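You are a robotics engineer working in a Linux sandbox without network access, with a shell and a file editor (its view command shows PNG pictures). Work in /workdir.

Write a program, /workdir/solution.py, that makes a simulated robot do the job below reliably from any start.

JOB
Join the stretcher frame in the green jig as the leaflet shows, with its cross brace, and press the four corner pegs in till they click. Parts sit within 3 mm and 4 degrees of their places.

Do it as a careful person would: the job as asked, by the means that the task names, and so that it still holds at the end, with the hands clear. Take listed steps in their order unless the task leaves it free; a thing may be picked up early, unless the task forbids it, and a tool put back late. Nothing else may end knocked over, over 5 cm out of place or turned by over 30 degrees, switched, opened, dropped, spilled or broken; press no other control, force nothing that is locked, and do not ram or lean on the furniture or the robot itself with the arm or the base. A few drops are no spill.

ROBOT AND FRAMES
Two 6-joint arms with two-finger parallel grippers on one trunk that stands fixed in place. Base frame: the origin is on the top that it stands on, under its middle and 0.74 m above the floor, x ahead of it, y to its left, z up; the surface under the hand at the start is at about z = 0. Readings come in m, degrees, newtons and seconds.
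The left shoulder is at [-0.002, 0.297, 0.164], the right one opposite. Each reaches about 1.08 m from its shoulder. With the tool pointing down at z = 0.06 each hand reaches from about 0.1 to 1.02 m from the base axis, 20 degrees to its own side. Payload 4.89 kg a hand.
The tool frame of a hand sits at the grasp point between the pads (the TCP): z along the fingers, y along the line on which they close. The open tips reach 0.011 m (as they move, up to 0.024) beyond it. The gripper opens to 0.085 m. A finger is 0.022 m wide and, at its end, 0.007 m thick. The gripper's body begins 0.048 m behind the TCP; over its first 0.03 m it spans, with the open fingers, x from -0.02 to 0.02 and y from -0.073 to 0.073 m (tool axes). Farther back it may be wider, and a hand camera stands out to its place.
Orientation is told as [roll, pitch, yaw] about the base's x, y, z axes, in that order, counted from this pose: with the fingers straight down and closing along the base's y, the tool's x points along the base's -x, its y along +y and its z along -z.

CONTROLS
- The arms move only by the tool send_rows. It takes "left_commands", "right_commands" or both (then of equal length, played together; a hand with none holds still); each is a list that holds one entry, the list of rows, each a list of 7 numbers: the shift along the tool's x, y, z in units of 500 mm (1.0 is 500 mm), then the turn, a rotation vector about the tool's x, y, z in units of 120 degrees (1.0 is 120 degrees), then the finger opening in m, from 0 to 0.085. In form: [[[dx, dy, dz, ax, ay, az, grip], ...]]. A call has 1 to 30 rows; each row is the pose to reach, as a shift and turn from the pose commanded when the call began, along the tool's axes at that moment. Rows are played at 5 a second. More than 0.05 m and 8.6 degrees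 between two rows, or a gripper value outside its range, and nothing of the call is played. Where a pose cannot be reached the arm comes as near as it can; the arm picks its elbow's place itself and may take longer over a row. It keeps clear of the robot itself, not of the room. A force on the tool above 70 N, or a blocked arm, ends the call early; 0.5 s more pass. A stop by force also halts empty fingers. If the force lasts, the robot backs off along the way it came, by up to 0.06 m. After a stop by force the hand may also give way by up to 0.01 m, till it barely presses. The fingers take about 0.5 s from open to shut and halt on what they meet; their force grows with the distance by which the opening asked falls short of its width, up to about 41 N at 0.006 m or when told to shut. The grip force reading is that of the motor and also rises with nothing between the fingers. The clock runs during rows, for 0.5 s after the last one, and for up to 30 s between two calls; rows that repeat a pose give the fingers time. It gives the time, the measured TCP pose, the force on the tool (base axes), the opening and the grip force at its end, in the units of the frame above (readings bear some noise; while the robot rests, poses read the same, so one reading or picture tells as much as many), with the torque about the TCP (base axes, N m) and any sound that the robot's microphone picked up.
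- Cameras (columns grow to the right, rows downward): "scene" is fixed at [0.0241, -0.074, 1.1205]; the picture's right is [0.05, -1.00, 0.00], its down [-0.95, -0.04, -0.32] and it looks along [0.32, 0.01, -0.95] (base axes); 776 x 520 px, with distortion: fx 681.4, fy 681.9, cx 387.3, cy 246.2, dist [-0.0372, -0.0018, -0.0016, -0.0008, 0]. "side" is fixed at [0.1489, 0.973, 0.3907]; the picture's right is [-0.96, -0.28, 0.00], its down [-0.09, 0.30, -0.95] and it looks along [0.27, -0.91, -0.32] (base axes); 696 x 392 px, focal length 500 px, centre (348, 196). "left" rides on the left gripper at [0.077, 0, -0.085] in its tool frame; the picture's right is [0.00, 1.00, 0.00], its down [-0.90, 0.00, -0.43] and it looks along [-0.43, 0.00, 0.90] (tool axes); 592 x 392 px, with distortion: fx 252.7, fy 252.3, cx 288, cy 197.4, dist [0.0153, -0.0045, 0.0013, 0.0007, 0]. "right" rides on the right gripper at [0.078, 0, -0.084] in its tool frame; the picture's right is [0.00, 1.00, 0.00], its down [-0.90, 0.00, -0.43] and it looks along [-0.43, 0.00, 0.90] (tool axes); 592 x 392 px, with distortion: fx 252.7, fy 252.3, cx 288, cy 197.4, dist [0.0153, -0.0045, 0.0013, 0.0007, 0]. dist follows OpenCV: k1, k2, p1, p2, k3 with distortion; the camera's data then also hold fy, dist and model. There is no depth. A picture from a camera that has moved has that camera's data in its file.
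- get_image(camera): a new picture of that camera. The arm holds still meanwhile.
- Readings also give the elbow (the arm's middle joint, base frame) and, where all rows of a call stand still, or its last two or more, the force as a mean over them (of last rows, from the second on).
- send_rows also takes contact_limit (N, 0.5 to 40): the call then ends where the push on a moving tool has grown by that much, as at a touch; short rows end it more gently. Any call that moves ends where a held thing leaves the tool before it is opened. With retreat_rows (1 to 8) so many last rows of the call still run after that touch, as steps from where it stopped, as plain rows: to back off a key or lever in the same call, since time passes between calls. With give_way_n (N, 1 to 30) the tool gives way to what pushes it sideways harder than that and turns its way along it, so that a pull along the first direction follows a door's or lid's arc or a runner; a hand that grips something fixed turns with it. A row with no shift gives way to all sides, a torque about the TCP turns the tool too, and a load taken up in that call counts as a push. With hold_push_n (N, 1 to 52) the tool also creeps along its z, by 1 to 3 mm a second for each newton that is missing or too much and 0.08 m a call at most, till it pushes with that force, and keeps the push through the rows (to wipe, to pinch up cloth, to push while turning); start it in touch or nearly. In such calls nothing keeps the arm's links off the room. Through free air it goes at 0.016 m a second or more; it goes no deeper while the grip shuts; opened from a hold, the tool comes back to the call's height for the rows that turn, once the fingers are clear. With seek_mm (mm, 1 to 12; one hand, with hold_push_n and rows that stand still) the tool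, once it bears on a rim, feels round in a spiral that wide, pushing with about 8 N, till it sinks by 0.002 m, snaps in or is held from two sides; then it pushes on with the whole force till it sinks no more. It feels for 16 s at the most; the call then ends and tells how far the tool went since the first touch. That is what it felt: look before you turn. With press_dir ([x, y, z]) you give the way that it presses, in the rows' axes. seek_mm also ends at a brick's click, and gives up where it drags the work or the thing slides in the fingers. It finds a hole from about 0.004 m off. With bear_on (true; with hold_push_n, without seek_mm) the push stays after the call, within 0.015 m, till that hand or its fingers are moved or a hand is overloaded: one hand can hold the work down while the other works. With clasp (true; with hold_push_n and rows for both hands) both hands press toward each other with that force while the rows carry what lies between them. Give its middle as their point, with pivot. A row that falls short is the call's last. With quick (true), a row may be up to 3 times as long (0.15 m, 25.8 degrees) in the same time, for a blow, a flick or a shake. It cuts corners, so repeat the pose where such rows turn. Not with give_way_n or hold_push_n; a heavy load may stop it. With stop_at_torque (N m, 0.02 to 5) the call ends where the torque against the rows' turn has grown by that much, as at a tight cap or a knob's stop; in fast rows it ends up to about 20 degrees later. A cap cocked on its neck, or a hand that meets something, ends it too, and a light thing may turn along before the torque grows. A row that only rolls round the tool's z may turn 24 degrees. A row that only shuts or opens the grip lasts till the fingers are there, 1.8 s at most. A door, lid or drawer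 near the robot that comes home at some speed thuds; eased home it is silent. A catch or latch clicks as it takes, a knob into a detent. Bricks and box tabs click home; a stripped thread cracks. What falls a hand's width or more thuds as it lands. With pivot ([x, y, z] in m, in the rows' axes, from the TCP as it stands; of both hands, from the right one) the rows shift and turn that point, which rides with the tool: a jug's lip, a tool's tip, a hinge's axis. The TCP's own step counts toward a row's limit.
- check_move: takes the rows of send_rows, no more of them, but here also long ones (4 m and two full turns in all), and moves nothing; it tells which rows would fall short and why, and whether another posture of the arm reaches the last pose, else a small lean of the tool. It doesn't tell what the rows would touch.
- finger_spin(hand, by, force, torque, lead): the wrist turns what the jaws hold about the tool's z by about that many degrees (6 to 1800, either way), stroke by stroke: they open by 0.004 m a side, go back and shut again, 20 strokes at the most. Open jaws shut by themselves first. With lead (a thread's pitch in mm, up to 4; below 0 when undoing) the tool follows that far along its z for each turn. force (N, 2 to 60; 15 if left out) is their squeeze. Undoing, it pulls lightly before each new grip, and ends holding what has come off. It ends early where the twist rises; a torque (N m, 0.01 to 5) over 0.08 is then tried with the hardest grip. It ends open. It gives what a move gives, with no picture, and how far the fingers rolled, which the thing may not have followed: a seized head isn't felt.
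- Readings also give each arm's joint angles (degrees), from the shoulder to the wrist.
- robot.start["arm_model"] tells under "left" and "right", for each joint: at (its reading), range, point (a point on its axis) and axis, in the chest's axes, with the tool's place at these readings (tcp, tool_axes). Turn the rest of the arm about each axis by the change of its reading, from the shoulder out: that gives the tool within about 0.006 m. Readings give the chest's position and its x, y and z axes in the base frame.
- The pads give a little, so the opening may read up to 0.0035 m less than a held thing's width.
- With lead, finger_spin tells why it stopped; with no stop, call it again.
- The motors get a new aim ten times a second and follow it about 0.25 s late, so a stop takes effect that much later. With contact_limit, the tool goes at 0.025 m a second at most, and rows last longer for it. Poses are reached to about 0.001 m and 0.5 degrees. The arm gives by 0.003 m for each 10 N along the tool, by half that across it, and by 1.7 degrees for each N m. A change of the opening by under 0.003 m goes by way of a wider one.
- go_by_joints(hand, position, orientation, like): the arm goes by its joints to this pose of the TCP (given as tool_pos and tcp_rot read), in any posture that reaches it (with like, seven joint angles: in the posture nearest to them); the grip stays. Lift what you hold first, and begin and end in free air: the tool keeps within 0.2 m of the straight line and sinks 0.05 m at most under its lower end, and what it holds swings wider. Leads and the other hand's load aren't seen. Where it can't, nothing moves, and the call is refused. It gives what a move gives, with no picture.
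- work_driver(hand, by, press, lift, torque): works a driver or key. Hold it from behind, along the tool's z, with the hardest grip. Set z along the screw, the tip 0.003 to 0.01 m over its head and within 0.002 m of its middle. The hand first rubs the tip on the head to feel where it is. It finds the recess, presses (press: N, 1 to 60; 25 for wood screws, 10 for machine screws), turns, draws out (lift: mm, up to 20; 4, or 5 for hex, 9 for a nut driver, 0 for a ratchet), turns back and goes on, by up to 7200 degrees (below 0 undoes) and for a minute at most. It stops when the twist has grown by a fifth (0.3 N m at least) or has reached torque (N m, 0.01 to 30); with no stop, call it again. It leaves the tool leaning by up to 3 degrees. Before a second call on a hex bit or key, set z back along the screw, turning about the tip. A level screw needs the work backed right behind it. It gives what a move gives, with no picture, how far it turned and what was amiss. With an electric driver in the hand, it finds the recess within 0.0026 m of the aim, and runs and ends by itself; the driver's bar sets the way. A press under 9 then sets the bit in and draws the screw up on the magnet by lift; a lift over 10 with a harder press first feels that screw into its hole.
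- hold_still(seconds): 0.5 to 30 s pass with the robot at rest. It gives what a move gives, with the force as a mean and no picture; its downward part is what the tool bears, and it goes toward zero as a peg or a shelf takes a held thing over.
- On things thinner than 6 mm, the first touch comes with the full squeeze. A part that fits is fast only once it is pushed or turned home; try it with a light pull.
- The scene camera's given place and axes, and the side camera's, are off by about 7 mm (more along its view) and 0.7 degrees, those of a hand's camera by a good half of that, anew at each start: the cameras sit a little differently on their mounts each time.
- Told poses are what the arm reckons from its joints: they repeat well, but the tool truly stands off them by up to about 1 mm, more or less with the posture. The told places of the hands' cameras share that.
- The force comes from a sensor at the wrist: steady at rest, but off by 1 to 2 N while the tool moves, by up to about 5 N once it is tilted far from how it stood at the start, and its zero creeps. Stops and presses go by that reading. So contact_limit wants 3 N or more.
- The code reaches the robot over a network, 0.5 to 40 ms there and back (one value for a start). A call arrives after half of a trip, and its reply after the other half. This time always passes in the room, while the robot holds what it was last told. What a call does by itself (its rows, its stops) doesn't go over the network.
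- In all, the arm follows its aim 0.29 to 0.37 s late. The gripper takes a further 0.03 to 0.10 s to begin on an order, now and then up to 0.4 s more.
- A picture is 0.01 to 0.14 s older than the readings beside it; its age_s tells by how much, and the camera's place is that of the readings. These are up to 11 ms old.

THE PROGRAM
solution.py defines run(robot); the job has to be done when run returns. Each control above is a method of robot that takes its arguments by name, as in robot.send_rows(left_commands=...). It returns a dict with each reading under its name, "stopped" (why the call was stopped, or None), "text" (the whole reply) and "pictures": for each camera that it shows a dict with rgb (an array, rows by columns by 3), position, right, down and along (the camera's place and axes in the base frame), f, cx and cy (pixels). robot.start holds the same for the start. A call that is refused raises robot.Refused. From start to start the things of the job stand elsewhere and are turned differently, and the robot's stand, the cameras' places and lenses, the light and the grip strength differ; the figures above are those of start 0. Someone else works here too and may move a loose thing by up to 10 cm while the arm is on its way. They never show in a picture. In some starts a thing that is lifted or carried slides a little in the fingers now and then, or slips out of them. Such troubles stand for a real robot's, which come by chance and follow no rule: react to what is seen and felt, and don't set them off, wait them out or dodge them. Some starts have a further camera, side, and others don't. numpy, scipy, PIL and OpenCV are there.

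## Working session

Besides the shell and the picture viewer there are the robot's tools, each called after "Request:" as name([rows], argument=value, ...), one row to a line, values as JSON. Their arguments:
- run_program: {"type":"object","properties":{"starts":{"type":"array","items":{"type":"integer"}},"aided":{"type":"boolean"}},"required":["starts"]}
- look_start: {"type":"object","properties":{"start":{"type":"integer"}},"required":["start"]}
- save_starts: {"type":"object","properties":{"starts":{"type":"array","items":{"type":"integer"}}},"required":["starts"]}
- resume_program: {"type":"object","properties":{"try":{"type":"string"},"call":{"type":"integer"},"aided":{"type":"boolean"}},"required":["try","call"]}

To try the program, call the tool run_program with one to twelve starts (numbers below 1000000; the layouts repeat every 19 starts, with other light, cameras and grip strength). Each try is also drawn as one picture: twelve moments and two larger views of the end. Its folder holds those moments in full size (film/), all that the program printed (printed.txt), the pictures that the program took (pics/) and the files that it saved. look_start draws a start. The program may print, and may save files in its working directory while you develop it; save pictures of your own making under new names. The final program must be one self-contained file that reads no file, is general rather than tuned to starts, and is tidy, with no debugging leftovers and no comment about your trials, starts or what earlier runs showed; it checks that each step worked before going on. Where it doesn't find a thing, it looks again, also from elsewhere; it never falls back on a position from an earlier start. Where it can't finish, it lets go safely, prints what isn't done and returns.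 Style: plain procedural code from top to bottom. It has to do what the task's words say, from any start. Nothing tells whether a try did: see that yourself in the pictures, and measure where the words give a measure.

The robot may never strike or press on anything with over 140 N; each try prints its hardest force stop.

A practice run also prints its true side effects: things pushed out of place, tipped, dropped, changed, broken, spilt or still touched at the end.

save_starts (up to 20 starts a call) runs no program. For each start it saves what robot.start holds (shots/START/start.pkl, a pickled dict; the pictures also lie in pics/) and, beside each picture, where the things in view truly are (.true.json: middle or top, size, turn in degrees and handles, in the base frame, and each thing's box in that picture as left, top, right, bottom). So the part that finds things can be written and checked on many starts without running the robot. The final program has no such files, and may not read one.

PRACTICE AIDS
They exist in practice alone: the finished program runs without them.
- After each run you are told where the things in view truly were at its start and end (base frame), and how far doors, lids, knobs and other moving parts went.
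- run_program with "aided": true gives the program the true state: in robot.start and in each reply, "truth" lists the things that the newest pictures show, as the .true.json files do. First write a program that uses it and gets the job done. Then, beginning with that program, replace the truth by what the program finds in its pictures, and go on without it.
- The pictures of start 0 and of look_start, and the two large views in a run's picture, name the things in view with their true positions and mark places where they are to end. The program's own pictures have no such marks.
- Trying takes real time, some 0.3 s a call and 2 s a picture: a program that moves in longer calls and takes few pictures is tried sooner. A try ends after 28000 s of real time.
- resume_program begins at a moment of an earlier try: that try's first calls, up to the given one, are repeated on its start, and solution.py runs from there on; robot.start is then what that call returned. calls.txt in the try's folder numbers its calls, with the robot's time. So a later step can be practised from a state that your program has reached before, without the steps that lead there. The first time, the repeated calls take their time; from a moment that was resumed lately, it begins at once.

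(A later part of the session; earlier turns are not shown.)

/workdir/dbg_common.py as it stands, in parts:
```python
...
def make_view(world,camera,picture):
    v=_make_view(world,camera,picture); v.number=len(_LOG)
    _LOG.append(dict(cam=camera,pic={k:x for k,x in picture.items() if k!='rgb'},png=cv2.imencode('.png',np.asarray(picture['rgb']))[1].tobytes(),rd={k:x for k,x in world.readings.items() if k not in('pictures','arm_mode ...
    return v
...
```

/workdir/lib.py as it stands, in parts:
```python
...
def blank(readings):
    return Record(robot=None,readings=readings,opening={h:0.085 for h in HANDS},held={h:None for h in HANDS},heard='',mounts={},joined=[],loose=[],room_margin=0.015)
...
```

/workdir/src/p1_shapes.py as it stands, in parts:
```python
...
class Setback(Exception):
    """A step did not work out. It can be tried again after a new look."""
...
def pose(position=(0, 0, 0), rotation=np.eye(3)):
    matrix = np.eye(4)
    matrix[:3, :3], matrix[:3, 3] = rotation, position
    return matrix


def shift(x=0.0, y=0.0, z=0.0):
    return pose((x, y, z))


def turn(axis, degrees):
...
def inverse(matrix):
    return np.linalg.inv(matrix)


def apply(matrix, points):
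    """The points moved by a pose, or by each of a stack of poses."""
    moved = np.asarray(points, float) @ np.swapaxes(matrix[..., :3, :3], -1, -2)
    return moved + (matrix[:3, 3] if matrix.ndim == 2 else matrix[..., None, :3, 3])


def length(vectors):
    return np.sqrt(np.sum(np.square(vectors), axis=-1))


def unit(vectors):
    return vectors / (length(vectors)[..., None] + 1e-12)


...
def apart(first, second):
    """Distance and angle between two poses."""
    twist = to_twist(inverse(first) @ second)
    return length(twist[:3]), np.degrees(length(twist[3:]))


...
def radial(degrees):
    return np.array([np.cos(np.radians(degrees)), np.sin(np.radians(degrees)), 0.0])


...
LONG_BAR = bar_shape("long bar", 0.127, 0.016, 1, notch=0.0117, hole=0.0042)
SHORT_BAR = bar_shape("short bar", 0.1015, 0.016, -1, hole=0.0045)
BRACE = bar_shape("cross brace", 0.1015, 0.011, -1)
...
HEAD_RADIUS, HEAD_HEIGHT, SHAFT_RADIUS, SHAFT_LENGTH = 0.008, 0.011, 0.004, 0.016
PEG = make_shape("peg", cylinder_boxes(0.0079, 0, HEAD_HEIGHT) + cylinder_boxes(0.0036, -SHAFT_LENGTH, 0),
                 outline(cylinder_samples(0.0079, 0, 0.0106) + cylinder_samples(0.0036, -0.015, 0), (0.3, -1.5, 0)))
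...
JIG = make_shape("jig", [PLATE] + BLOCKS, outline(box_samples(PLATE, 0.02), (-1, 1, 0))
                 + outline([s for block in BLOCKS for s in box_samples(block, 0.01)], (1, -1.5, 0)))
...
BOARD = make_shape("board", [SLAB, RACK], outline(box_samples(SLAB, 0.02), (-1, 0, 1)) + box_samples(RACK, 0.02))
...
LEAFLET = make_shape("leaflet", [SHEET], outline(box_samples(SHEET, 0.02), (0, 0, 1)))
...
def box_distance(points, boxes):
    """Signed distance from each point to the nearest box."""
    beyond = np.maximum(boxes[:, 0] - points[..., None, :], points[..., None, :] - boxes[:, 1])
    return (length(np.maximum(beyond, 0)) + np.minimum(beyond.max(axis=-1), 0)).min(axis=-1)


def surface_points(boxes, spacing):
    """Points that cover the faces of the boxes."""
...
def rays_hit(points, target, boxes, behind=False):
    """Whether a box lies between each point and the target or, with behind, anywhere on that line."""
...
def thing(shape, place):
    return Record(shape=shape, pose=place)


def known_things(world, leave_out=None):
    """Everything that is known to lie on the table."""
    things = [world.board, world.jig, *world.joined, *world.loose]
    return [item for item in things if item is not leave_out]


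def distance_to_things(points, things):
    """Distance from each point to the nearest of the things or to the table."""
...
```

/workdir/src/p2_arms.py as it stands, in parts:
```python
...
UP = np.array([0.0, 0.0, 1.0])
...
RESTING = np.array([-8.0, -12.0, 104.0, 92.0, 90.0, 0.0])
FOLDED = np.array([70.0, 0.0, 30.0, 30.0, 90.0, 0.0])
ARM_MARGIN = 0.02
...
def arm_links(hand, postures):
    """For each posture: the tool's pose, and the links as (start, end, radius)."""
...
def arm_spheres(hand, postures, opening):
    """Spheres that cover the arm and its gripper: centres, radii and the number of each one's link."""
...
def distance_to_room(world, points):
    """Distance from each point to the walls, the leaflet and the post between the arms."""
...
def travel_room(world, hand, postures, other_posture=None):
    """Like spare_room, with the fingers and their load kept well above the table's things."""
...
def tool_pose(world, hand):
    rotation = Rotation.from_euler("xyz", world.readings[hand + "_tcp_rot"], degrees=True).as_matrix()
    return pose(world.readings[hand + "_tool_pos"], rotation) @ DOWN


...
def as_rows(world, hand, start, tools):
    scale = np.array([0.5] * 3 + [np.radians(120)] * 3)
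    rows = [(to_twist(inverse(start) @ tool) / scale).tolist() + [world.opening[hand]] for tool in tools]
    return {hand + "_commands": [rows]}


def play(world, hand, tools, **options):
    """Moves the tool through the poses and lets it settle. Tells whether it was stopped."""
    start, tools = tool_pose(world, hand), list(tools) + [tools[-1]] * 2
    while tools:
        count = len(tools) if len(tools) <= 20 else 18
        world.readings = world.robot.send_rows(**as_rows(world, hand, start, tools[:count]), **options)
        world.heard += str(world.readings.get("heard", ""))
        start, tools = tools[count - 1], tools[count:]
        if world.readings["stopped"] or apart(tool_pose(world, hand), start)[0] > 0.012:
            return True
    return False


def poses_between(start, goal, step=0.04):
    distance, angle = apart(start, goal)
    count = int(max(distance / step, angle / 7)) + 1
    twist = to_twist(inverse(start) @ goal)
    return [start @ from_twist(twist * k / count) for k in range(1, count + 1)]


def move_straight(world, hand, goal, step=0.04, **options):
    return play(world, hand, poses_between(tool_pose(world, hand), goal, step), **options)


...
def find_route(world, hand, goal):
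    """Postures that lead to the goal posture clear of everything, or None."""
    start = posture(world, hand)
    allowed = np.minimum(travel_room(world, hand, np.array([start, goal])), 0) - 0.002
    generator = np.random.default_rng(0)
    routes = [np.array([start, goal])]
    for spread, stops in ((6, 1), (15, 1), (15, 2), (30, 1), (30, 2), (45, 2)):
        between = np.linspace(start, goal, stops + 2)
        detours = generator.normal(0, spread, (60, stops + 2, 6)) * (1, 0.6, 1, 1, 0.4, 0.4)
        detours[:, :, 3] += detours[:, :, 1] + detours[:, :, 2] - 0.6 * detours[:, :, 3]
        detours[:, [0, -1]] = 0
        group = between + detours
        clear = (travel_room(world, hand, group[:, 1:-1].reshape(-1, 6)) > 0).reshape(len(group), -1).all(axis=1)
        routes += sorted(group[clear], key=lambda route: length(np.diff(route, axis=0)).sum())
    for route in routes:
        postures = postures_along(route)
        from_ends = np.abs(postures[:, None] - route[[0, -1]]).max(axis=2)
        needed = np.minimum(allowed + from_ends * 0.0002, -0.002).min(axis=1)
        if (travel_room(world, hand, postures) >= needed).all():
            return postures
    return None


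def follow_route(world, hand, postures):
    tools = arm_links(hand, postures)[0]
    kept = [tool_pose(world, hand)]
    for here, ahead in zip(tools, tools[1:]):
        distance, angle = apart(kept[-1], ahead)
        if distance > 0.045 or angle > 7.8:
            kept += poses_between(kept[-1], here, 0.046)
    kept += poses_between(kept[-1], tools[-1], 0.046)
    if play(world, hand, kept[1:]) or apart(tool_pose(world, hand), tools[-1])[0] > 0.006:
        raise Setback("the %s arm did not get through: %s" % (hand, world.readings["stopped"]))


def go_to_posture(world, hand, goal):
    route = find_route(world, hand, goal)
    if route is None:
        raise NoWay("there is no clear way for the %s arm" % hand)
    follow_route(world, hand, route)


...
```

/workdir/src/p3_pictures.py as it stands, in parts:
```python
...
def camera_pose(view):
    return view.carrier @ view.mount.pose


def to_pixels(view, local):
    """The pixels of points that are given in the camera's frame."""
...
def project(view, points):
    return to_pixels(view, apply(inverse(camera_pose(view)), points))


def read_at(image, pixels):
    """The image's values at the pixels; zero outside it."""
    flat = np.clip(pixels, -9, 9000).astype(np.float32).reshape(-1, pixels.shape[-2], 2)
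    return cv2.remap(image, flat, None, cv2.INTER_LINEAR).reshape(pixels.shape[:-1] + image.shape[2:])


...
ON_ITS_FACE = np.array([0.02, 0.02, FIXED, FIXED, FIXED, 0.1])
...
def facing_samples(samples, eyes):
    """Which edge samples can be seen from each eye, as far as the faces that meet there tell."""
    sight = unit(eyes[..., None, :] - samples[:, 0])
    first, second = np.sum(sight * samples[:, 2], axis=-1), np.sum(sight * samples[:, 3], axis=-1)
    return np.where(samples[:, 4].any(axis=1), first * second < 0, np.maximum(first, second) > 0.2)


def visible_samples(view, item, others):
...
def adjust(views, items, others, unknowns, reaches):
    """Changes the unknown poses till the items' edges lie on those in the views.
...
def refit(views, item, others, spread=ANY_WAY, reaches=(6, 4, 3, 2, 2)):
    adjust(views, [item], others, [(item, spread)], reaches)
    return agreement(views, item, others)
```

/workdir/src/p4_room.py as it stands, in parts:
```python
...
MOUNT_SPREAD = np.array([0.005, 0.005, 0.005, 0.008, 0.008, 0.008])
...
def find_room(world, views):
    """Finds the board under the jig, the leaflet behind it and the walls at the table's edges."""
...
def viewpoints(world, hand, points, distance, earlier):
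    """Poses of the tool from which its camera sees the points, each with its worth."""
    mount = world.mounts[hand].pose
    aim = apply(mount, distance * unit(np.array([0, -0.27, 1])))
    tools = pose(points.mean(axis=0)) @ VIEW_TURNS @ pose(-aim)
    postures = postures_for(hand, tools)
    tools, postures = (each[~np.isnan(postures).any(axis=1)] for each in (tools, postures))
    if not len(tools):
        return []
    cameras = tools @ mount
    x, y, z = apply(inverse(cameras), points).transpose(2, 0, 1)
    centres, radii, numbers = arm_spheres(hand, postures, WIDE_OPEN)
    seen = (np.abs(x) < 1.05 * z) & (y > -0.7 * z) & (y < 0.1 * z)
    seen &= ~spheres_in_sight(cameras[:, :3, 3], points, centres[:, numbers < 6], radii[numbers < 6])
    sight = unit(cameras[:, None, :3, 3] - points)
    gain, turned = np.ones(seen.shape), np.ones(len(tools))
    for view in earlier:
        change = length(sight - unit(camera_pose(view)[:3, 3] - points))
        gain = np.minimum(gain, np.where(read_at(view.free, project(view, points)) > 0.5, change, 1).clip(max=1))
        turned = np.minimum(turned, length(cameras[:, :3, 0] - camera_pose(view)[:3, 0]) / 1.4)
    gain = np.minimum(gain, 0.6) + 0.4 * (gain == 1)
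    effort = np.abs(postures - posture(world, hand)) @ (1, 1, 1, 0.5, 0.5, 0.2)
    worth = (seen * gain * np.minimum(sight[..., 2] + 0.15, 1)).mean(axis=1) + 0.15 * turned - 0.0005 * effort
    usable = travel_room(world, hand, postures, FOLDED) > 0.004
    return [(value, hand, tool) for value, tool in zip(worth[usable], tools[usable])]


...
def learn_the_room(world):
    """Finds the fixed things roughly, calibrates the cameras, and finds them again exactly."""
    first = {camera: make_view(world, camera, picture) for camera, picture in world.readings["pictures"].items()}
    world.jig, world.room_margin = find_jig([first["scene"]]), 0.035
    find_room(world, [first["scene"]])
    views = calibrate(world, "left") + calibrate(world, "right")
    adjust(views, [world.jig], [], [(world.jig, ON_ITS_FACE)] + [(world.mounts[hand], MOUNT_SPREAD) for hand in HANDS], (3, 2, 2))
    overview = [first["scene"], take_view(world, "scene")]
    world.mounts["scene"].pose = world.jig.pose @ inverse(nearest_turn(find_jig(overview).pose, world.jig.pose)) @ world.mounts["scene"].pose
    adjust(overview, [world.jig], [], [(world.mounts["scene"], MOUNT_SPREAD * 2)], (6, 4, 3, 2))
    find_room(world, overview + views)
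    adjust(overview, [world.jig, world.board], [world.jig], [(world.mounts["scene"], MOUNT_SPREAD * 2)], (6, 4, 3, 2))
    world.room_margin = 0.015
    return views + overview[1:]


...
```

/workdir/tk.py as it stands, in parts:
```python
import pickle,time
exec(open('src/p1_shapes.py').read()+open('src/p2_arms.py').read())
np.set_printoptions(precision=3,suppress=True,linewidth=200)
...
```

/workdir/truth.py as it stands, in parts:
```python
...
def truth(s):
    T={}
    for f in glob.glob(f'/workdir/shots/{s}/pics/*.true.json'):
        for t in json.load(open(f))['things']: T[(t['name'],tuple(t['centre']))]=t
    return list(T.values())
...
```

```bash
cd /workdir; python3 - <<'E'
from lib import *
a=arm_spheres('left',np.array([84.9,25.4,59.4,68.1,103,91.8]),0.085); b=arm_spheres('right',np.array([70,-1,32,31,90,0.]),0.085)
G=length(a[0][0][:,None]-b[0][0][None])-a[1][:,None]-b[1]; i,j=np.unravel_index(G.argmin(),G.shape); print(G.min(),a[2][i],b[2][j])
s=open('src/p2_arms.py').read()
s=s.replace("FOLDED = np.array([70.0, 0.0, 30.0, 30.0, 90.0, 0.0])","FOLDED = np.array([98.0, 2.0, 22.0, 24.0, 90.0, 0.0])")
s=s.replace('''        if world.readings["stopped"] or apart(tool_pose(world, hand), start)[0] > 0.012:
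            return True
    return False
''','''        if "out of reach" in world.readings["text"]:
            raise Setback("the %s arm fell short" % hand)
        if world.readings["stopped"]:
            return True
    return False


def robot_agrees(world, hand, tools):
    """Whether the robot's own check finds that the tool can pass through the poses."""
    some = [tools[k] for k in np.unique(np.linspace(0, len(tools) - 1, 28).round().astype(int))]
    try:
        reply = world.robot.check_move(**as_rows(world, hand, tool_pose(world, hand), some))
    except world.robot.Refused:
        return True
    return "would fall short" not in reply["text"]
''')
s=s.replace('''    for route in routes:
        postures''','''    refusals = 0
    for route in routes:
        postures''').replace('''        if (travel_room(world, hand, postures) >= needed).all():
            return postures
''','''        if refusals < 4 and (travel_room(world, hand, postures) >= needed).all():
            if robot_agrees(world, hand, arm_links(hand, postures)[0]):
                return postures
            refusals += 1
''')
a=s.index("        if distance > 0.045 or angle > 7.8"); b=s.index("def go_to_posture")
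s=s[:a]+'''        if distance > 0.043 or angle > 7.6:
            kept += poses_between(kept[-1], here)
    if play(world, hand, kept[1:] + poses_between(kept[-1], tools[-1])):
        raise Setback("the %s arm was stopped: %s" % (hand, world.readings["stopped"]))
    if apart(tool_pose(world, hand), tools[-1])[0] > 0.002:
        move_straight(world, hand, tools[-1])


'''+s[b:]
s=s.replace("def poses_between(start, goal, step=0.04):","def poses_between(start, goal, step=0.044):").replace("angle / 7))","angle / 7.7))")
open('src/p2_arms.py','w').write(s)
s=open('src/p4_room.py').read()
s=s.replace('''    find_room(world, overview + views)
    adjust(overview, [world.jig, world.board], [world.jig], [(world.mounts["scene"], MOUNT_SPREAD * 2)], (6, 4, 3, 2))
''','''    find_room(world, overview)
    adjust(overview + views, [world.jig, world.board], [world.jig],
           [(world.mounts["scene"], MOUNT_SPREAD * 2), (world.board, ON_ITS_FACE)], (6, 4, 3, 2))
''')
s=s.replace('''    usable = travel_room(world, hand, postures, FOLDED) > 0.004
''','''    worth -= 0.25 * (travel_room(world, hand, postures, RESTING) < 0.004)
    usable = (travel_room(world, hand, postures, FOLDED) > 0.004) & (tools[:, 0, 3] > 0.08)
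''')
open('src/p4_room.py','w').write(s)
E
cat > src/p5_parts.py <<'E'
# ---------------------------------------------------------------- finding the loose parts

PART_COUNTS = ((LONG_BAR, 2), (BRACE, 1), (SHORT_BAR, 2), (PEG, 4))
SEARCH_STEP, SEARCH_HEIGHT, DIRECTIONS = 0.002, 0.025, 8
RESTING_HEIGHTS = (-0.005, 0.0, 0.014, 0.024, 0.034, 0.052)
GOOD_FIT = 0.6


def edge_maps(rgb, usable):
    """For each direction of the normal: near 1 on an edge, near 0 a few pixels away from any."""
    across, down = (cv2.Sobel(rgb, -1, *order, ksize=1) for order in ((1, 0), (0, 1)))
    xx, xy, yy = (np.mean(a * b, axis=-1) for a, b in ((across, across), (across, down), (down, down)))
    strength, angle = np.sqrt(xx + yy) / (rgb.mean(axis=-1) + 25), np.arctan2(2 * xy, xx - yy) / 2
    here = np.indices(strength.shape)[::-1].transpose(1, 2, 0)
    step = np.stack([np.cos(angle), np.sin(angle)], axis=-1)
    crest = (strength >= read_at(strength, here + step)) & (strength >= read_at(strength, here - step))
    trust = np.clip((strength - 0.03) / 0.05, 0, 1) * crest * (usable > 0.9)
    maps = []
    for k in range(DIRECTIONS):
        edges = (trust * np.clip(np.cos(2 * angle - 2 * np.pi * k / DIRECTIONS) * 4 - 2.5, 0, 1)).astype(np.float32)
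        spread = [weight * cv2.dilate(edges, cv2.getStructuringElement(cv2.MORPH_ELLIPSE, (size, size)))
                  for size, weight in ((1, 1.0), (3, 0.85), (5, 0.55), (7, 0.25))]
        maps.append(np.max(spread, axis=0))
    return np.stack(maps, axis=-1)


def rough_scores(views, shape, poses):
    """For each pose of the shape, by how much its edge samples find edges in the views."""
    samples, scores = shape.samples, np.zeros(len(poses))
    for view in views:
        if view.edges is None:
            view.edges = (edge_maps(view.rgb, view.free) - 0.35 * view.free[..., None]).astype(np.float16)
        local = (inverse(camera_pose(view)) @ poses).astype(np.float32)
        which, sample = np.nonzero(facing_samples(samples, inverse(local)[:, :3, 3]))
        pixels, ahead = (to_pixels(view, apply(local, samples[:, 0] + step * samples[:, 1])[which, sample])
                         for step in (0, 0.001))
        direction = np.arctan2(*(ahead - pixels).T[::-1]) * DIRECTIONS / np.pi + DIRECTIONS / 2
        column, row = np.clip(pixels.round(), 0, np.array(view.free.shape[::-1]) - 1).astype(int).T
        scores += np.bincount(which, view.edges[row, column, direction.round().astype(int) % DIRECTIONS], len(poses))
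    return scores


def seen_from_above(world, view, centre, radius):
    """The view drawn on a level grid: the grid's points, colours, and where a new part could show."""
    ticks = np.arange(-radius, radius, SEARCH_STEP)
    grid = np.stack(np.meshgrid(centre[0] + ticks, centre[1] + ticks, [SEARCH_HEIGHT]), axis=-1)[:, :, 0]
    unexplained, eye = view.free.copy(), camera_pose(view)[:3, 3]
    for item in known_things(world):
        samples = visible_samples(view, item, [])
        ends = [project(view, apply(item.pose, samples[:, 0] + step * samples[:, 1])) for step in (-0.011, 0.011)]
        cv2.polylines(unexplained, list(np.stack(ends, axis=1).round().astype(np.int32)), False, 0, 5)
    pixels, back = project(view, grid), inverse(world.leaflet.pose)
    behind_leaflet = rays_hit(apply(back, grid.reshape(-1, 3)), apply(back, eye), LEAFLET.boxes, behind=True)
    usable = (distance_to_room(world, grid) > 0) & ~behind_leaflet.reshape(grid.shape[:2])
    usable &= unit(eye - grid)[..., 2] > 0.55
    return grid, read_at(view.rgb, pixels), read_at(unexplained, pixels) * usable


def peaks_of(scores, size, least):
    return np.nonzero((scores >= cv2.dilate(scores, np.ones((size, size)))) & (scores > least))


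def peg_hints(grid, rgb, usable):
    """Small reddish spots, as (score, shapes, points)."""
    redness = np.log((rgb[..., 0] + 10) / (rgb[..., 1] + 10)).clip(0.15)
    spots = cv2.GaussianBlur(redness, (0, 0), 2) - cv2.GaussianBlur(redness, (0, 0), 8)
    scores = spots * cv2.GaussianBlur(usable, (0, 0), 2)
    return [(scores[k] * 4, (PEG,), grid[k][None]) for k in zip(*peaks_of(scores, 9, 0.06))]


def bar_hints(grid, rgb, usable):
    """Pairs of long parallel edges with cross edges at their ends, as (score, shapes, both ends)."""
    maps, size = edge_maps(rgb, usable), len(grid)
    hints = []
    for shapes in ((LONG_BAR,), (SHORT_BAR, BRACE)):
        half = round(shapes[0].bounds[1, 0] / SEARCH_STEP)
        best, best_angle = np.zeros((size, size), np.float32), np.zeros((size, size))
        for angle in np.arange(0, 180, 2.5):
            rotation = cv2.getRotationMatrix2D((size / 2, size / 2), angle, 1)
            ends, sides = (cv2.warpAffine(maps[..., (round(angle * DIRECTIONS / 180) + k) % DIRECTIONS], rotation, (size, size))
                           for k in (0, DIRECTIONS // 2))
            sides = cv2.blur(sides, (2 * half, 1))
            ends = cv2.dilate(cv2.blur(ends, (1, 9)), np.ones((1, 5)))
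            scores = np.max([np.minimum(np.roll(sides, gap, 0), np.roll(sides, -gap, 0)) for gap in (5, 6, 8, 9)], axis=0)
            scores *= 0.6 + 0.25 * (np.roll(ends, half, 1) + np.roll(ends, -half, 1))
            scores = cv2.warpAffine(scores, rotation, (size, size), flags=cv2.WARP_INVERSE_MAP)
            best_angle[scores > best] = angle
            best = np.maximum(best, scores)
        for k in zip(*peaks_of(best, 15, 0.3)):
            hints.append((best[k], shapes, grid[k] + np.outer((-1, 1), radial(best_angle[k])) * half * SEARCH_STEP))
    return hints


def on_sight_line(eye, point, height):
    return eye + (point - eye) * (height - eye[2]) / (point[2] - eye[2])


def guesses_for(shape, eye, points):
    """The ways in which the shape could lie so that it shows at the points."""
    guesses = []
    if shape is PEG:
        stances = [(np.eye(4), SHAFT_LENGTH), (turn("x", 180), HEAD_HEIGHT)]
        stances += [(turn("z", angle) @ turn("x", 90), HEAD_RADIUS) for angle in range(0, 360, 30)]
        for (rotation, height), base in product(stances, RESTING_HEIGHTS[1:]):
            head = on_sight_line(eye, points[0], base + height + rotation[2, 2] * 0.004)
            guesses.append(pose(head) @ rotation @ shift(z=-0.004))
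        return np.array(guesses)
    for roll, bases in product(range(0, 360, 45), product(RESTING_HEIGHTS, repeat=2)):
        half = np.abs(radial(roll)[:2]) @ shape.bounds[1, :0:-1]
        first, second = (on_sight_line(eye, point, base + 1.6 * half) - 0.6 * half * UP for point, base in zip(points, bases))
        along = unit(second - first)
        across = unit(np.cross(UP, along))
        guesses.append(pose((first + second) / 2, np.transpose([along, across, np.cross(along, across)])) @ turn("x", roll))
    return np.array(guesses)


def likely_poses(views, shape, guesses):
    """The best few different poses, from a random search round the guesses."""
    generator = np.random.default_rng(0)
    spread = np.array((0.002, 0.002, 0.002, 0.1, 0.1, 0) if shape is PEG else (0.006, 0.004, 0.003, 0.06, 0.01, 0.015))
    for copies, keep, scale in ((5, 40, 1.0), (15, 30, 0.7), (15, 30, 0.4)):
        twists = generator.normal(0, 1, (len(guesses) * copies, 6)) * spread * scale
        twists[::copies] = 0
        nudges = np.tile(np.eye(4), (len(twists), 1, 1))
        nudges[:, :3, :3], nudges[:, :3, 3] = Rotation.from_rotvec(twists[:, 3:]).as_matrix(), twists[:, :3]
        guesses = np.repeat(guesses, copies, axis=0) @ nudges
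        guesses = guesses[np.argsort(-rough_scores(views, shape, guesses))]
        stance = np.round(guesses[:, :3, 2] * 1.4) @ (1, 3, 9)
        rank = np.array([np.sum(stance[:k] == stance[k]) for k in range(len(guesses))])
        guesses, rank = guesses[rank < keep // 4][:keep], rank[rank < keep // 4][:keep]
    return guesses[rank == 0][:3]


def best_views(views, item, count):
    """The views that show the item best."""
    points = apply(item.pose, item.shape.samples[::5, 0])

    def worth(view):
        sight = camera_pose(view)[:3, 3] - item.pose[:3, 3]
        return read_at(view.free, project(view, points)).mean() * np.sqrt(view.focal[0] / length(sight)) * sight[2] / length(sight)
    ranked = sorted(views, key=worth, reverse=True)[:count]
    return [view for view in ranked if worth(view) > 0.35 * worth(ranked[0])]


def lies_plausibly(world, part):
    """Whether the part rests on something, without being sunk into it."""
    points = apply(part.pose, surface_points(part.shape.boxes, 0.008))
    return -0.005 < distance_to_things(points, known_things(world, part)).min() < 0.005


def follow_hint(world, views, eye, shapes, points):
    """The part that explains a hint best, or None."""
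    best, most, others = None, 0, known_things(world)
    for shape in shapes:
        guesses = guesses_for(shape, eye, points)
        chosen = best_views(views, thing(shape, guesses[7]), 4)
        for place in likely_poses(chosen[:3], shape, guesses):
            part = thing(shape, place)
            share, count = refit(chosen, part, others, reaches=(4, 3, 2, 2))
            if share > GOOD_FIT and (share - 0.45) * count > most and lies_plausibly(world, part):
                best, most, part.fit = part, (share - 0.45) * count, share
    return best if len(chosen) > 1 and most > 12 else None


def missing_shapes(world):
    have = [part.shape for part in world.joined + world.loose + list(world.held.values()) if part]
    return [shape for shape, count in PART_COUNTS if sum(other is shape for other in have) < count]


def search_views(world, views, centre, radius):
    """Adds the parts that the views show round the centre to the loose parts."""
    hints = []
    for view in views:
        above = seen_from_above(world, view, centre, radius)
        if above[2].mean() > 0.03:
            bars_missing = any(shape is not PEG for shape in missing_shapes(world))
            found = peg_hints(*above) + (bar_hints(*above) if bars_missing else [])
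            hints += [(*hint, camera_pose(view)[:3, 3]) for hint in found]
    failed = []
    for _, shapes, points, eye in sorted(hints, key=lambda hint: -hint[0]):
        middle = points.mean(axis=0)
        line = np.array([on_sight_line(eye, middle, height) for height in np.arange(0, 0.07, 0.005)])
        if (not any(shape is wanted for shape in shapes for wanted in missing_shapes(world))
                or distance_to_things(line + UP, [thing(p.shape, shift(z=1) @ p.pose) for p in world.loose + world.joined]).min() < 0.004
                or sum(kinds is shapes and length(spot - middle) < 0.02 for kinds, spot in failed) > 1 or len(failed) > 25):
            continue
        part = follow_hint(world, views, eye, shapes, points)
        if part:
            world.loose.append(part)
        else:
            failed.append((shapes, middle))


E
cat >> lib.py <<'E'
import pickle,time,truth as TR
def load(path):
    L,mounts,poses,rw,fw=pickle.load(open(path+'/log.pkl','rb'))[:5]
    w=blank(None); w.mounts={k:Record(pose=p) for k,p in mounts.items()}
    w.jig=thing(JIG,poses['jig']); w.board=thing(BOARD,poses['board']); w.leaflet=thing(LEAFLET,poses['leaflet']); w.right_wall=rw; w.far_wall=fw
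    V=[]
    for k,l in enumerate(L):
        w.readings=l['rd']; p=dict(l['pic']); p['rgb']=cv2.imdecode(np.frombuffer(l['png'],np.uint8),1)
        V.append(make_view(w,l['cam'],p)); V[-1].number=k
    return w,V
NAMES={'long bar':'long stretcher bar','short bar':'short stretcher bar','cross brace':'cross brace','peg':'corner peg'}
def compare(parts,s):
    T=[t for t in TR.truth(s%19) if t['name'] in NAMES.values()]
    for p in parts:
        c=apply(p.pose,p.shape.bounds.mean(0)); t=min(T,key=lambda t:length(c-t['centre'])+(t['name']!=NAMES[p.shape.name])*0.01); t['hit']=1
        e=(c-t['centre'])*1000; tilt=np.degrees(np.arccos(p.pose[2,2]))
        bad=length(e)>3 or abs(tilt-t['tilt'])>8 or t['name']!=NAMES[p.shape.name]
        print('  ','BAD' if bad else '   ',p.shape.name,c.round(3),'err',e.round(1),'tilt',round(tilt),t['tilt'],'fit',round(getattr(p,'fit',0),2))
    for t in T:
        if 'hit' not in t: print('   MISSED',t['name'],t['centre'],t['tilt'])
E
cat > t_scan.py <<'E'
from lib import *
import sys
for path in sys.argv[1:]:
    s=int(path.split('start')[1]); w,V=load('runs/'+path); t0=time.time()
    views=[v for v in V[4:]]
    refit(views,w.board,[w.jig],ON_ITS_FACE,(14,10,6,3,2))
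    for y in (-0.28,0.28): search_views(w,views,apply(w.board.pose,(0,y,0)),0.42)
    print(path,len(views),round(time.time()-t0,1)); compare(w.loose,s)
E
python3 t_scan.py 007_start0 007_start2 007_start13
```

```text
0.028232617901896462 7 3
007_start0 20 49.4
       short bar [ 0.337 -0.227  0.023] err [-0.2  0.2 -0.5] tilt 1 0 fit 0.92
       short bar [ 0.451 -0.408  0.007] err [ 0.2  0.7 -1.5] tilt 3 0 fit 0.77
       peg [ 0.171 -0.175  0.014] err [ 0.1  0.5 -0.3] tilt 4 0 fit 0.99
       peg [ 0.306 -0.393  0.012] err [ 0.1 -0.4 -1.7] tilt 3 0 fit 0.96
       peg [ 0.174 -0.255  0.013] err [ 0.2  0.1 -1.3] tilt 3 0 fit 0.99
       peg [ 0.536 -0.336  0.013] err [ 0.5 -0.3 -1.4] tilt 4 0 fit 0.95
       long bar [0.359 0.25  0.023] err [-0.3  0.2  0.4] tilt 0 0 fit 0.95
   BAD short bar [0.317 0.308 0.024] err [24.9 -0.6  0.7] tilt 180 0 fit 0.63
   BAD cross brace [0.427 0.477 0.015] err [-1.  -0.9  3.7] tilt 89 90 fit 0.75
007_start2 20 36.1
       short bar [ 0.359 -0.154  0.024] err [ 0.3 -0.2  0.9] tilt 1 0 fit 0.76
   BAD peg [ 0.209 -0.117  0.025] err [ 1.2 -0.5 -3. ] tilt 1 0 fit 0.75
       short bar [ 0.503 -0.325  0.021] err [-0.4  1.2 -1.5] tilt 1 0 fit 0.9
       peg [ 0.177 -0.015  0.011] err [ 0.3  0.  -2.7] tilt 2 0 fit 0.97
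   BAD peg [ 0.225 -0.39   0.013] err [ 3.5 -1.5 -1.3] tilt 3 0 fit 0.87
   BAD peg [ 0.345 -0.361  0.016] err [0.8 3.  1.6] tilt 163 180 fit 0.69
   BAD short bar [ 0.727 -0.461  0.019] err [ 223.8 -135.5   -4.4] tilt 55 0 fit 0.62
       long bar [0.358 0.25  0.022] err [-1.3  0.2 -0.7] tilt 0 0 fit 0.93
       long bar [0.357 0.318 0.023] err [-1.6 -0.2 -0. ] tilt 0 0 fit 0.83
       cross brace [0.282 0.414 0.022] err [-1.1  0.4 -1.4] tilt 1 0 fit 0.82
007_start13 20 43.5
       short bar [ 0.31  -0.172  0.022] err [ 0.5 -0.2 -0.6] tilt 0 0 fit 0.89
       peg [ 0.141 -0.145  0.013] err [ 0.3  0.5 -1. ] tilt 2 0 fit 0.85
       short bar [ 0.478 -0.3    0.02 ] err [-0.   0.4 -0.1] tilt 13 13 fit 0.76
       peg [ 0.093 -0.194  0.008] err [-0.1  0.4 -0.4] tilt 92 90 fit 0.92
       peg [ 0.122 -0.275  0.013] err [ 0.  -0.3 -0.7] tilt 2 0 fit 0.86
       peg [ 0.278 -0.357  0.012] err [ 0.4 -0.6 -2.1] tilt 2 0 fit 0.98
   BAD long bar [ 0.668 -0.392  0.027] err [189.7 -92.3   6.9] tilt 53 13 fit 0.64
       long bar [0.309 0.368 0.023] err [ 0.2  0.4 -0.3] tilt 0 0 fit 0.93
   BAD short bar [0.302 0.301 0.022] err [-7.   0.7 -0.8] tilt 0 0 fit 0.64
       cross brace [0.297 0.517 0.017] err [ 0.3  0.1 -0.7] tilt 17 17 fit 0.86
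```

```bash
cd /workdir; python3 - <<'E'
s=open('src/p5_parts.py').read()
a=s.index('def seen_from_above'); b=s.index('def peaks_of')
s=s[:a]+'''def seen_from_above(world, view, centre, radius):
    """The view drawn on a level grid: the grid's points, colours, and where a new part could show."""
    unexplained, eye = view.free.copy(), camera_pose(view)[:3, 3]
    for item in known_things(world):
        samples = visible_samples(view, item, [])
        ends = [project(view, apply(item.pose, samples[:, 0] + step * samples[:, 1])) for step in (-0.011, 0.011)]
        cv2.polylines(unexplained, list(np.stack(ends, axis=1).round().astype(np.int32)), False, 0, 5)
    for step in (0.02, SEARCH_STEP):
        ticks = np.arange(-radius, radius, step)
        grid = np.stack(np.meshgrid(centre[0] + ticks, centre[1] + ticks, [SEARCH_HEIGHT]), axis=-1)[:, :, 0]
        pixels, back = project(view, grid), inverse(world.leaflet.pose)
        usable = ~rays_hit(apply(back, grid.reshape(-1, 3)), apply(back, eye), LEAFLET.boxes, behind=True)
        usable = usable.reshape(grid.shape[:2]) & on_the_table(world, grid) & (unit(eye - grid)[..., 2] > 0.6)
        usable = usable * read_at(unexplained, pixels)
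        if step > SEARCH_STEP and usable.any():
            centre = (grid[usable > 0].min(axis=0) + grid[usable > 0].max(axis=0)) / 2
            radius = min(radius, length(grid[usable > 0] - centre).max() + 0.02)
    return grid, read_at(view.rgb, pixels), usable


def on_the_table(world, points):
    x, y = points[..., 0], points[..., 1]
    return (x > -0.05) & (x < world.far_wall - 0.025) & (y > world.right_wall + 0.04) & (y < world.board.pose[1, 3] + 0.68)


'''+s[b:]
a=s.index('def bar_hints'); b=s.index('def on_sight_line')
s=s[:a]+'''def bar_hints(grid, rgb, usable):
    """Pairs of long parallel edges with cross edges at their ends, as (score, shapes, both ends)."""
    maps, size = cv2.split(edge_maps(rgb, usable)), len(grid)
    hints = []
    for angle in np.arange(0, 180, 2.5):
        rotation = cv2.getRotationMatrix2D((size / 2, size / 2), angle, 1)
        ends, sides = (cv2.warpAffine(maps[(round(angle * DIRECTIONS / 180) + k) % DIRECTIONS], rotation, (size, size))
                       for k in (0, DIRECTIONS // 2))
        ends = cv2.dilate(cv2.blur(ends, (1, 7)), np.ones((1, 5)))
        for shapes in ((LONG_BAR,), (SHORT_BAR, BRACE)):
            half = round(shapes[0].bounds[1, 0] / SEARCH_STEP)
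            lines = cv2.blur(sides, (2 * half, 1))
            scores = np.max([np.minimum(np.roll(lines, gap, 0), np.roll(lines, -gap, 0)) for gap in (4, 5, 6, 7)], axis=0)
            scores *= 0.6 + 0.25 * (np.roll(ends, half, 1) + np.roll(ends, -half, 1))
            for row, column in zip(*peaks_of(scores, 21, 0.3)):
                spot = grid[0, 0] + SEARCH_STEP * np.append(cv2.invertAffineTransform(rotation) @ (column, row, 1), 0)
                hints.append((scores[row, column], shapes, spot + np.outer((-1, 1), radial(angle)) * half * SEARCH_STEP))
    return hints


'''+s[b:]
s=s.replace("SEARCH_STEP, SEARCH_HEIGHT, DIRECTIONS = 0.002,","SEARCH_STEP, SEARCH_HEIGHT, DIRECTIONS = 0.0025,").replace("GOOD_FIT = 0.6","FAIR_FIT, GOOD_FIT = 0.58, 0.75")
s=s.replace("cv2.GaussianBlur(redness, (0, 0), 2) - cv2.GaussianBlur(redness, (0, 0), 8)","cv2.GaussianBlur(redness, (0, 0), 1.5) - cv2.GaussianBlur(redness, (0, 0), 6)")
a=s.index('def lies_plausibly')
s=s[:a]+'''def lying_spread(part):
    """How the pose of a resting part may be wrong: hardly at all in height and slope if it lies flat."""
    upright = np.abs(part.pose[2, :3])
    if upright.max() < 0.9999:
        return np.array([0.01, 0.01, 0.01, 0.05, 0.05, 0.05])
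    return np.concatenate([np.where(upright > 0.9, 0.0002, 0.01), np.where(upright > 0.9, 0.15, 0.002)])


def lay_flat(world, part):
    """Puts a part that nearly lies flat on something exactly so. Tells whether it rests on anything."""
    others, surface = known_things(world, part), surface_points(part.shape.boxes, 0.008)
    axis = np.abs(part.pose[2, :3]).argmax()
    top = np.array([part.pose[0, axis], part.pose[1, axis], part.pose[2, axis]]) * np.sign(part.pose[2, axis])
    if part.shape is PEG and axis < 2:
        top = unit(UP - part.pose[2, 2] * part.pose[:3, 2])
        part.pose = pose(part.pose[:3, 3], np.transpose([top, np.cross(part.pose[:3, 2], top), part.pose[:3, 2]]))
    level = pose(part.pose[:3, 3], Rotation.from_rotvec(np.cross(top, UP)).as_matrix() @ part.pose[:3, :3])
    drops = np.arange(-0.006, 0.0061, 0.0005)
    gaps = distance_to_things(apply(level, surface) + drops[:, None, None] * UP, others).min(axis=1)
    swing = length(apply(level, surface) - apply(part.pose, surface)).max()
    if swing < 0.0045 and gaps[0] < 0 < gaps[-1]:
        part.pose = shift(z=np.interp(0, np.maximum.accumulate(gaps), drops)) @ level
        return True
    points = apply(part.pose, surface)
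    gaps = distance_to_things(points, others)
    return abs(gaps.min()) < 0.0045 and np.ptp(points[gaps < 0.0045, 2]) > 0.006


def follow_hint(world, views, eye, shapes, points):
    """The part that explains a hint best, or None."""
    found, others = [], known_things(world)
    for shape in shapes:
        guesses = guesses_for(shape, eye, points)
        chosen = best_views(views, thing(shape, guesses[7]), 4)
        for place in likely_poses(chosen[:3], shape, guesses) if len(chosen) > 1 else ():
            part = thing(shape, place)
            if refit(chosen, part, others, reaches=(4, 3, 2))[0] > 0.4 and lay_flat(world, part):
                part.fit, count = refit(chosen, part, others, lying_spread(part), (3, 2))
                part.merit = (part.fit - 0.45) * count
                lay_flat(world, part)
                found += [part] if part.fit > FAIR_FIT and part.merit > 12 else []
    return max(found, key=lambda part: part.merit, default=None)


def is_missing(world, shape):
    have = [part for part in world.joined + world.loose + list(world.held.values()) if part and part.shape is shape]
    return any(kind is shape and len(have) < count for kind, count in PART_COUNTS)


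def is_taken(world, points):
    """Whether a known part lies at one of the points."""
    return any(box_distance(apply(inverse(part.pose), points), part.shape.boxes).min() < 0.004
               for part in world.loose + world.joined)


def search_views(world, views, centre, radius, more_views=()):
    """Adds the missing parts that the views show round the centre to the loose parts."""
    hints = []
    for view in views:
        above = seen_from_above(world, view, centre, radius)
        bars = bar_hints(*above) if any(is_missing(world, shape) for shape in (LONG_BAR, SHORT_BAR, BRACE)) else []
        hints += [(*hint, camera_pose(view)[:3, 3]) for hint in peg_hints(*above) + bars]
    tried, doubtful = [], []
    for _, shapes, points, eye in sorted(hints, key=lambda hint: -hint[0]):
        middle = points.mean(axis=0)
        repeats = [other for kinds, spot, other in tried if kinds[0] is shapes[0] and length(spot - middle) < 0.03]
        if (not any(is_missing(world, shape) for shape in shapes) or len(tried) > 36 or len(repeats) > 1
                or any(length(other - eye) < 0.01 for other in repeats)
                or is_taken(world, np.array([on_sight_line(eye, middle, z) for z in np.arange(0, 0.07, 0.005)]))):
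            continue
        tried.append((shapes, middle, eye))
        part = follow_hint(world, [*views, *more_views], eye, shapes, points)
        if part and part.fit > GOOD_FIT and is_missing(world, part.shape) and not is_taken(world, part.pose[None, :3, 3]):
            world.loose.append(part)
        elif part:
            doubtful.append(part)
    for part in sorted(doubtful, key=lambda part: -part.fit):
        if is_missing(world, part.shape) and not is_taken(world, part.pose[None, :3, 3]):
            world.loose.append(part)


'''
s=s.replace("top = np.array([part.pose[0, axis], part.pose[1, axis], part.pose[2, axis]]) * np.sign","top = part.pose[:3, axis] * np.sign")
open('src/p5_parts.py','w').write(s)
E
cat > t_scan.py <<'E'
from lib import *
import sys
for path in sys.argv[1:]:
    s=int(path.split('start')[1]); w,V=load('runs/'+path); t0=time.time()
    refit(V[4:],w.board,[w.jig],ON_ITS_FACE,(14,10,6,3,2))
    search_views(w,V[12:],w.board.pose[:3,3],0.7,V[4:12])
    print(path,len(V),round(time.time()-t0,1)); compare(w.loose,s)
E
python3 -m cProfile -s cumtime t_scan.py 007_start0 007_start2 007_start13 2>&1 | head -70 | cut -c1-140
```

```text
/workdir/lib.py:35: RuntimeWarning: invalid value encountered in arccos
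  e=(c-t['centre'])*1000; tilt=np.degrees(np.arccos(p.pose[2,2]))
007_start0 24 13.0
       short bar [ 0.337 -0.227  0.023] err [-0.3  0.4  0. ] tilt 0 0 fit 0.87
       short bar [ 0.451 -0.409  0.009] err [-0.   0.4  0. ] tilt 0 0 fit 0.81
       long bar [0.359 0.25  0.023] err [-0.3  0.3  0. ] tilt 0 0 fit 0.95
       cross brace [0.427 0.479 0.011] err [-0.6  0.6  0. ] tilt 90 90 fit 0.89
       long bar [0.292 0.309 0.023] err [-0.5  0.2  0. ] tilt 0 0 fit 0.86
         3445744 function calls (3427185 primitive calls) in 14.940 seconds

   Ordered by: cumulative time

   ncalls  tottime  percall  cumtime  percall filename:lineno(function)
    512/1    0.021    0.000   14.943   14.943 {built-in method builtins.exec}
        1    0.001    0.001   14.943   14.943 t_scan.py:1(<module>)
        1    0.010    0.010   12.725   12.725 <string>:1087(search_views)
       11    0.002    0.000    8.002    0.727 <string>:1060(follow_hint)
       12    0.379    0.032    4.194    0.350 <string>:961(bar_hints)
   106164    3.946    0.000    3.946    0.000 {method 'reduce' of 'numpy.ufunc' objects}
       16    0.079    0.005    3.051    0.191 <string>:1004(likely_poses)
       48    0.201    0.004    2.847    0.059 <string>:908(rough_scores)
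       70    0.020    0.000    2.605    0.037 <string>:1040(lay_flat)
       92    0.012    0.000    2.513    0.027 <string>:261(distance_to_things)
      681    0.743    0.001    2.431    0.004 <string>:226(box_distance)
       74    0.001    0.000    2.125    0.029 <string>:727(refit)
    75191    0.085    0.000    1.795    0.000 fromnumeric.py:69(_wrapreduction)
       74    0.030    0.000    1.727    0.023 <string>:690(adjust)
      273    0.004    0.000    1.593    0.006 <string>:680(all_matches)
     1188    0.202    0.000    1.589    0.001 <string>:655(match_edges)
       71    0.003    0.000    1.519    0.021 __init__.py:1(<module>)
    73259    0.063    0.000    1.447    0.000 fromnumeric.py:2338(sum)
        1    0.001    0.001    1.377    1.377 lib.py:21(load)
     7727    0.005    0.000    1.360    0.000 {method 'max' of 'numpy.ndarray' objects}
     7727    0.003    0.000    1.355    0.000 _methods.py:41(_amax)
       24    0.001    0.000    1.259    0.052 <string>:608(make_view)
     1356    0.385    0.000    1.221    0.001 <string>:633(facing_samples)
       24    0.018    0.001    1.219    0.051 <string>:591(free_pixels)
     6920    0.467    0.000    1.189    0.000 <string>:242(rays_hit)
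     2592    0.003    0.000    1.000    0.000 <string>:967(<genexpr>)
     1728    0.991    0.001    0.991    0.001 {warpAffine}
    25725    0.176    0.000    0.988    0.000 <string>:66(length)
     1740    0.076    0.000    0.911    0.001 <string>:949(peaks_of)
     1212    0.071    0.000    0.890    0.001 <string>:640(visible_samples)
    12292    0.627    0.000    0.824    0.000 <string>:563(to_pixels)
       23    0.165    0.007    0.792    0.034 <string>:890(edge_maps)
      432    0.194    0.000    0.780    0.002 <string>:916(<genexpr>)
    12004    0.019    0.000    0.712    0.000 <string>:573(project)
    77334    0.040    0.000    0.706    0.000 fromnumeric.py:51(_wrapfunc)
     3340    0.603    0.000    0.603    0.000 {dilate}
     2592    0.590    0.000    0.590    0.000 {blur}
    629/1    0.003    0.000    0.589    0.589 <frozen importlib._bootstrap>:1349(_find_and_load)
    627/1    0.002    0.000    0.589    0.589 <frozen importlib._bootstrap>:1304(_find_and_load_unlocked)
    600/1    0.002    0.000    0.589    0.589 <frozen importlib._bootstrap>:911(_load_unlocked)
    490/1    0.001    0.000    0.589    0.589 <frozen importlib._bootstrap_external>:1017(exec_module)
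   1474/3    0.007    0.000    0.589    0.196 <frozen importlib._bootstrap>:480(_call_with_frames_removed)
        1    0.000    0.000    0.588    0.588 lib.py:1(<module>)
     7913    0.005    0.000    0.555    0.000 {method 'min' of 'numpy.ndarray' objects}
    16729    0.123    0.000    0.551    0.000 <string>:70(unit)
     7913    0.002    0.000    0.550    0.000 _methods.py:45(_amin)
    37463    0.489    0.000    0.547    0.000 <string>:60(apply)
    17299    0.477    0.000    0.540    0.000 numeric.py:1219(roll)
       48    0.399    0.008    0.500    0.010 <string>:583(spheres_in_sight)
     1577    0.006    0.000    0.475    0.000 <string>:699(errors_after)
     1958    0.002    0.000    0.470    0.000 fromnumeric.py:2018(nonzero)
     1958    0.464    0.000    0.464    0.000 {method 'nonzero' of 'numpy.ndarray' objects}
     1577    0.024    0.000    0.441    0.000 <string>:685(edge_errors)
       12    0.013    0.001    0.430    0.036 <string>:924(seen_from_above)
     1922    0.006    0.000    0.428    0.000 fromnumeric.py:3052(max)
       16    0.037    0.002    0.423    0.026 <string>:985(guesses_for)
       74    0.004    0.000    0.397    0.005 <string>:720(agreement)
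```

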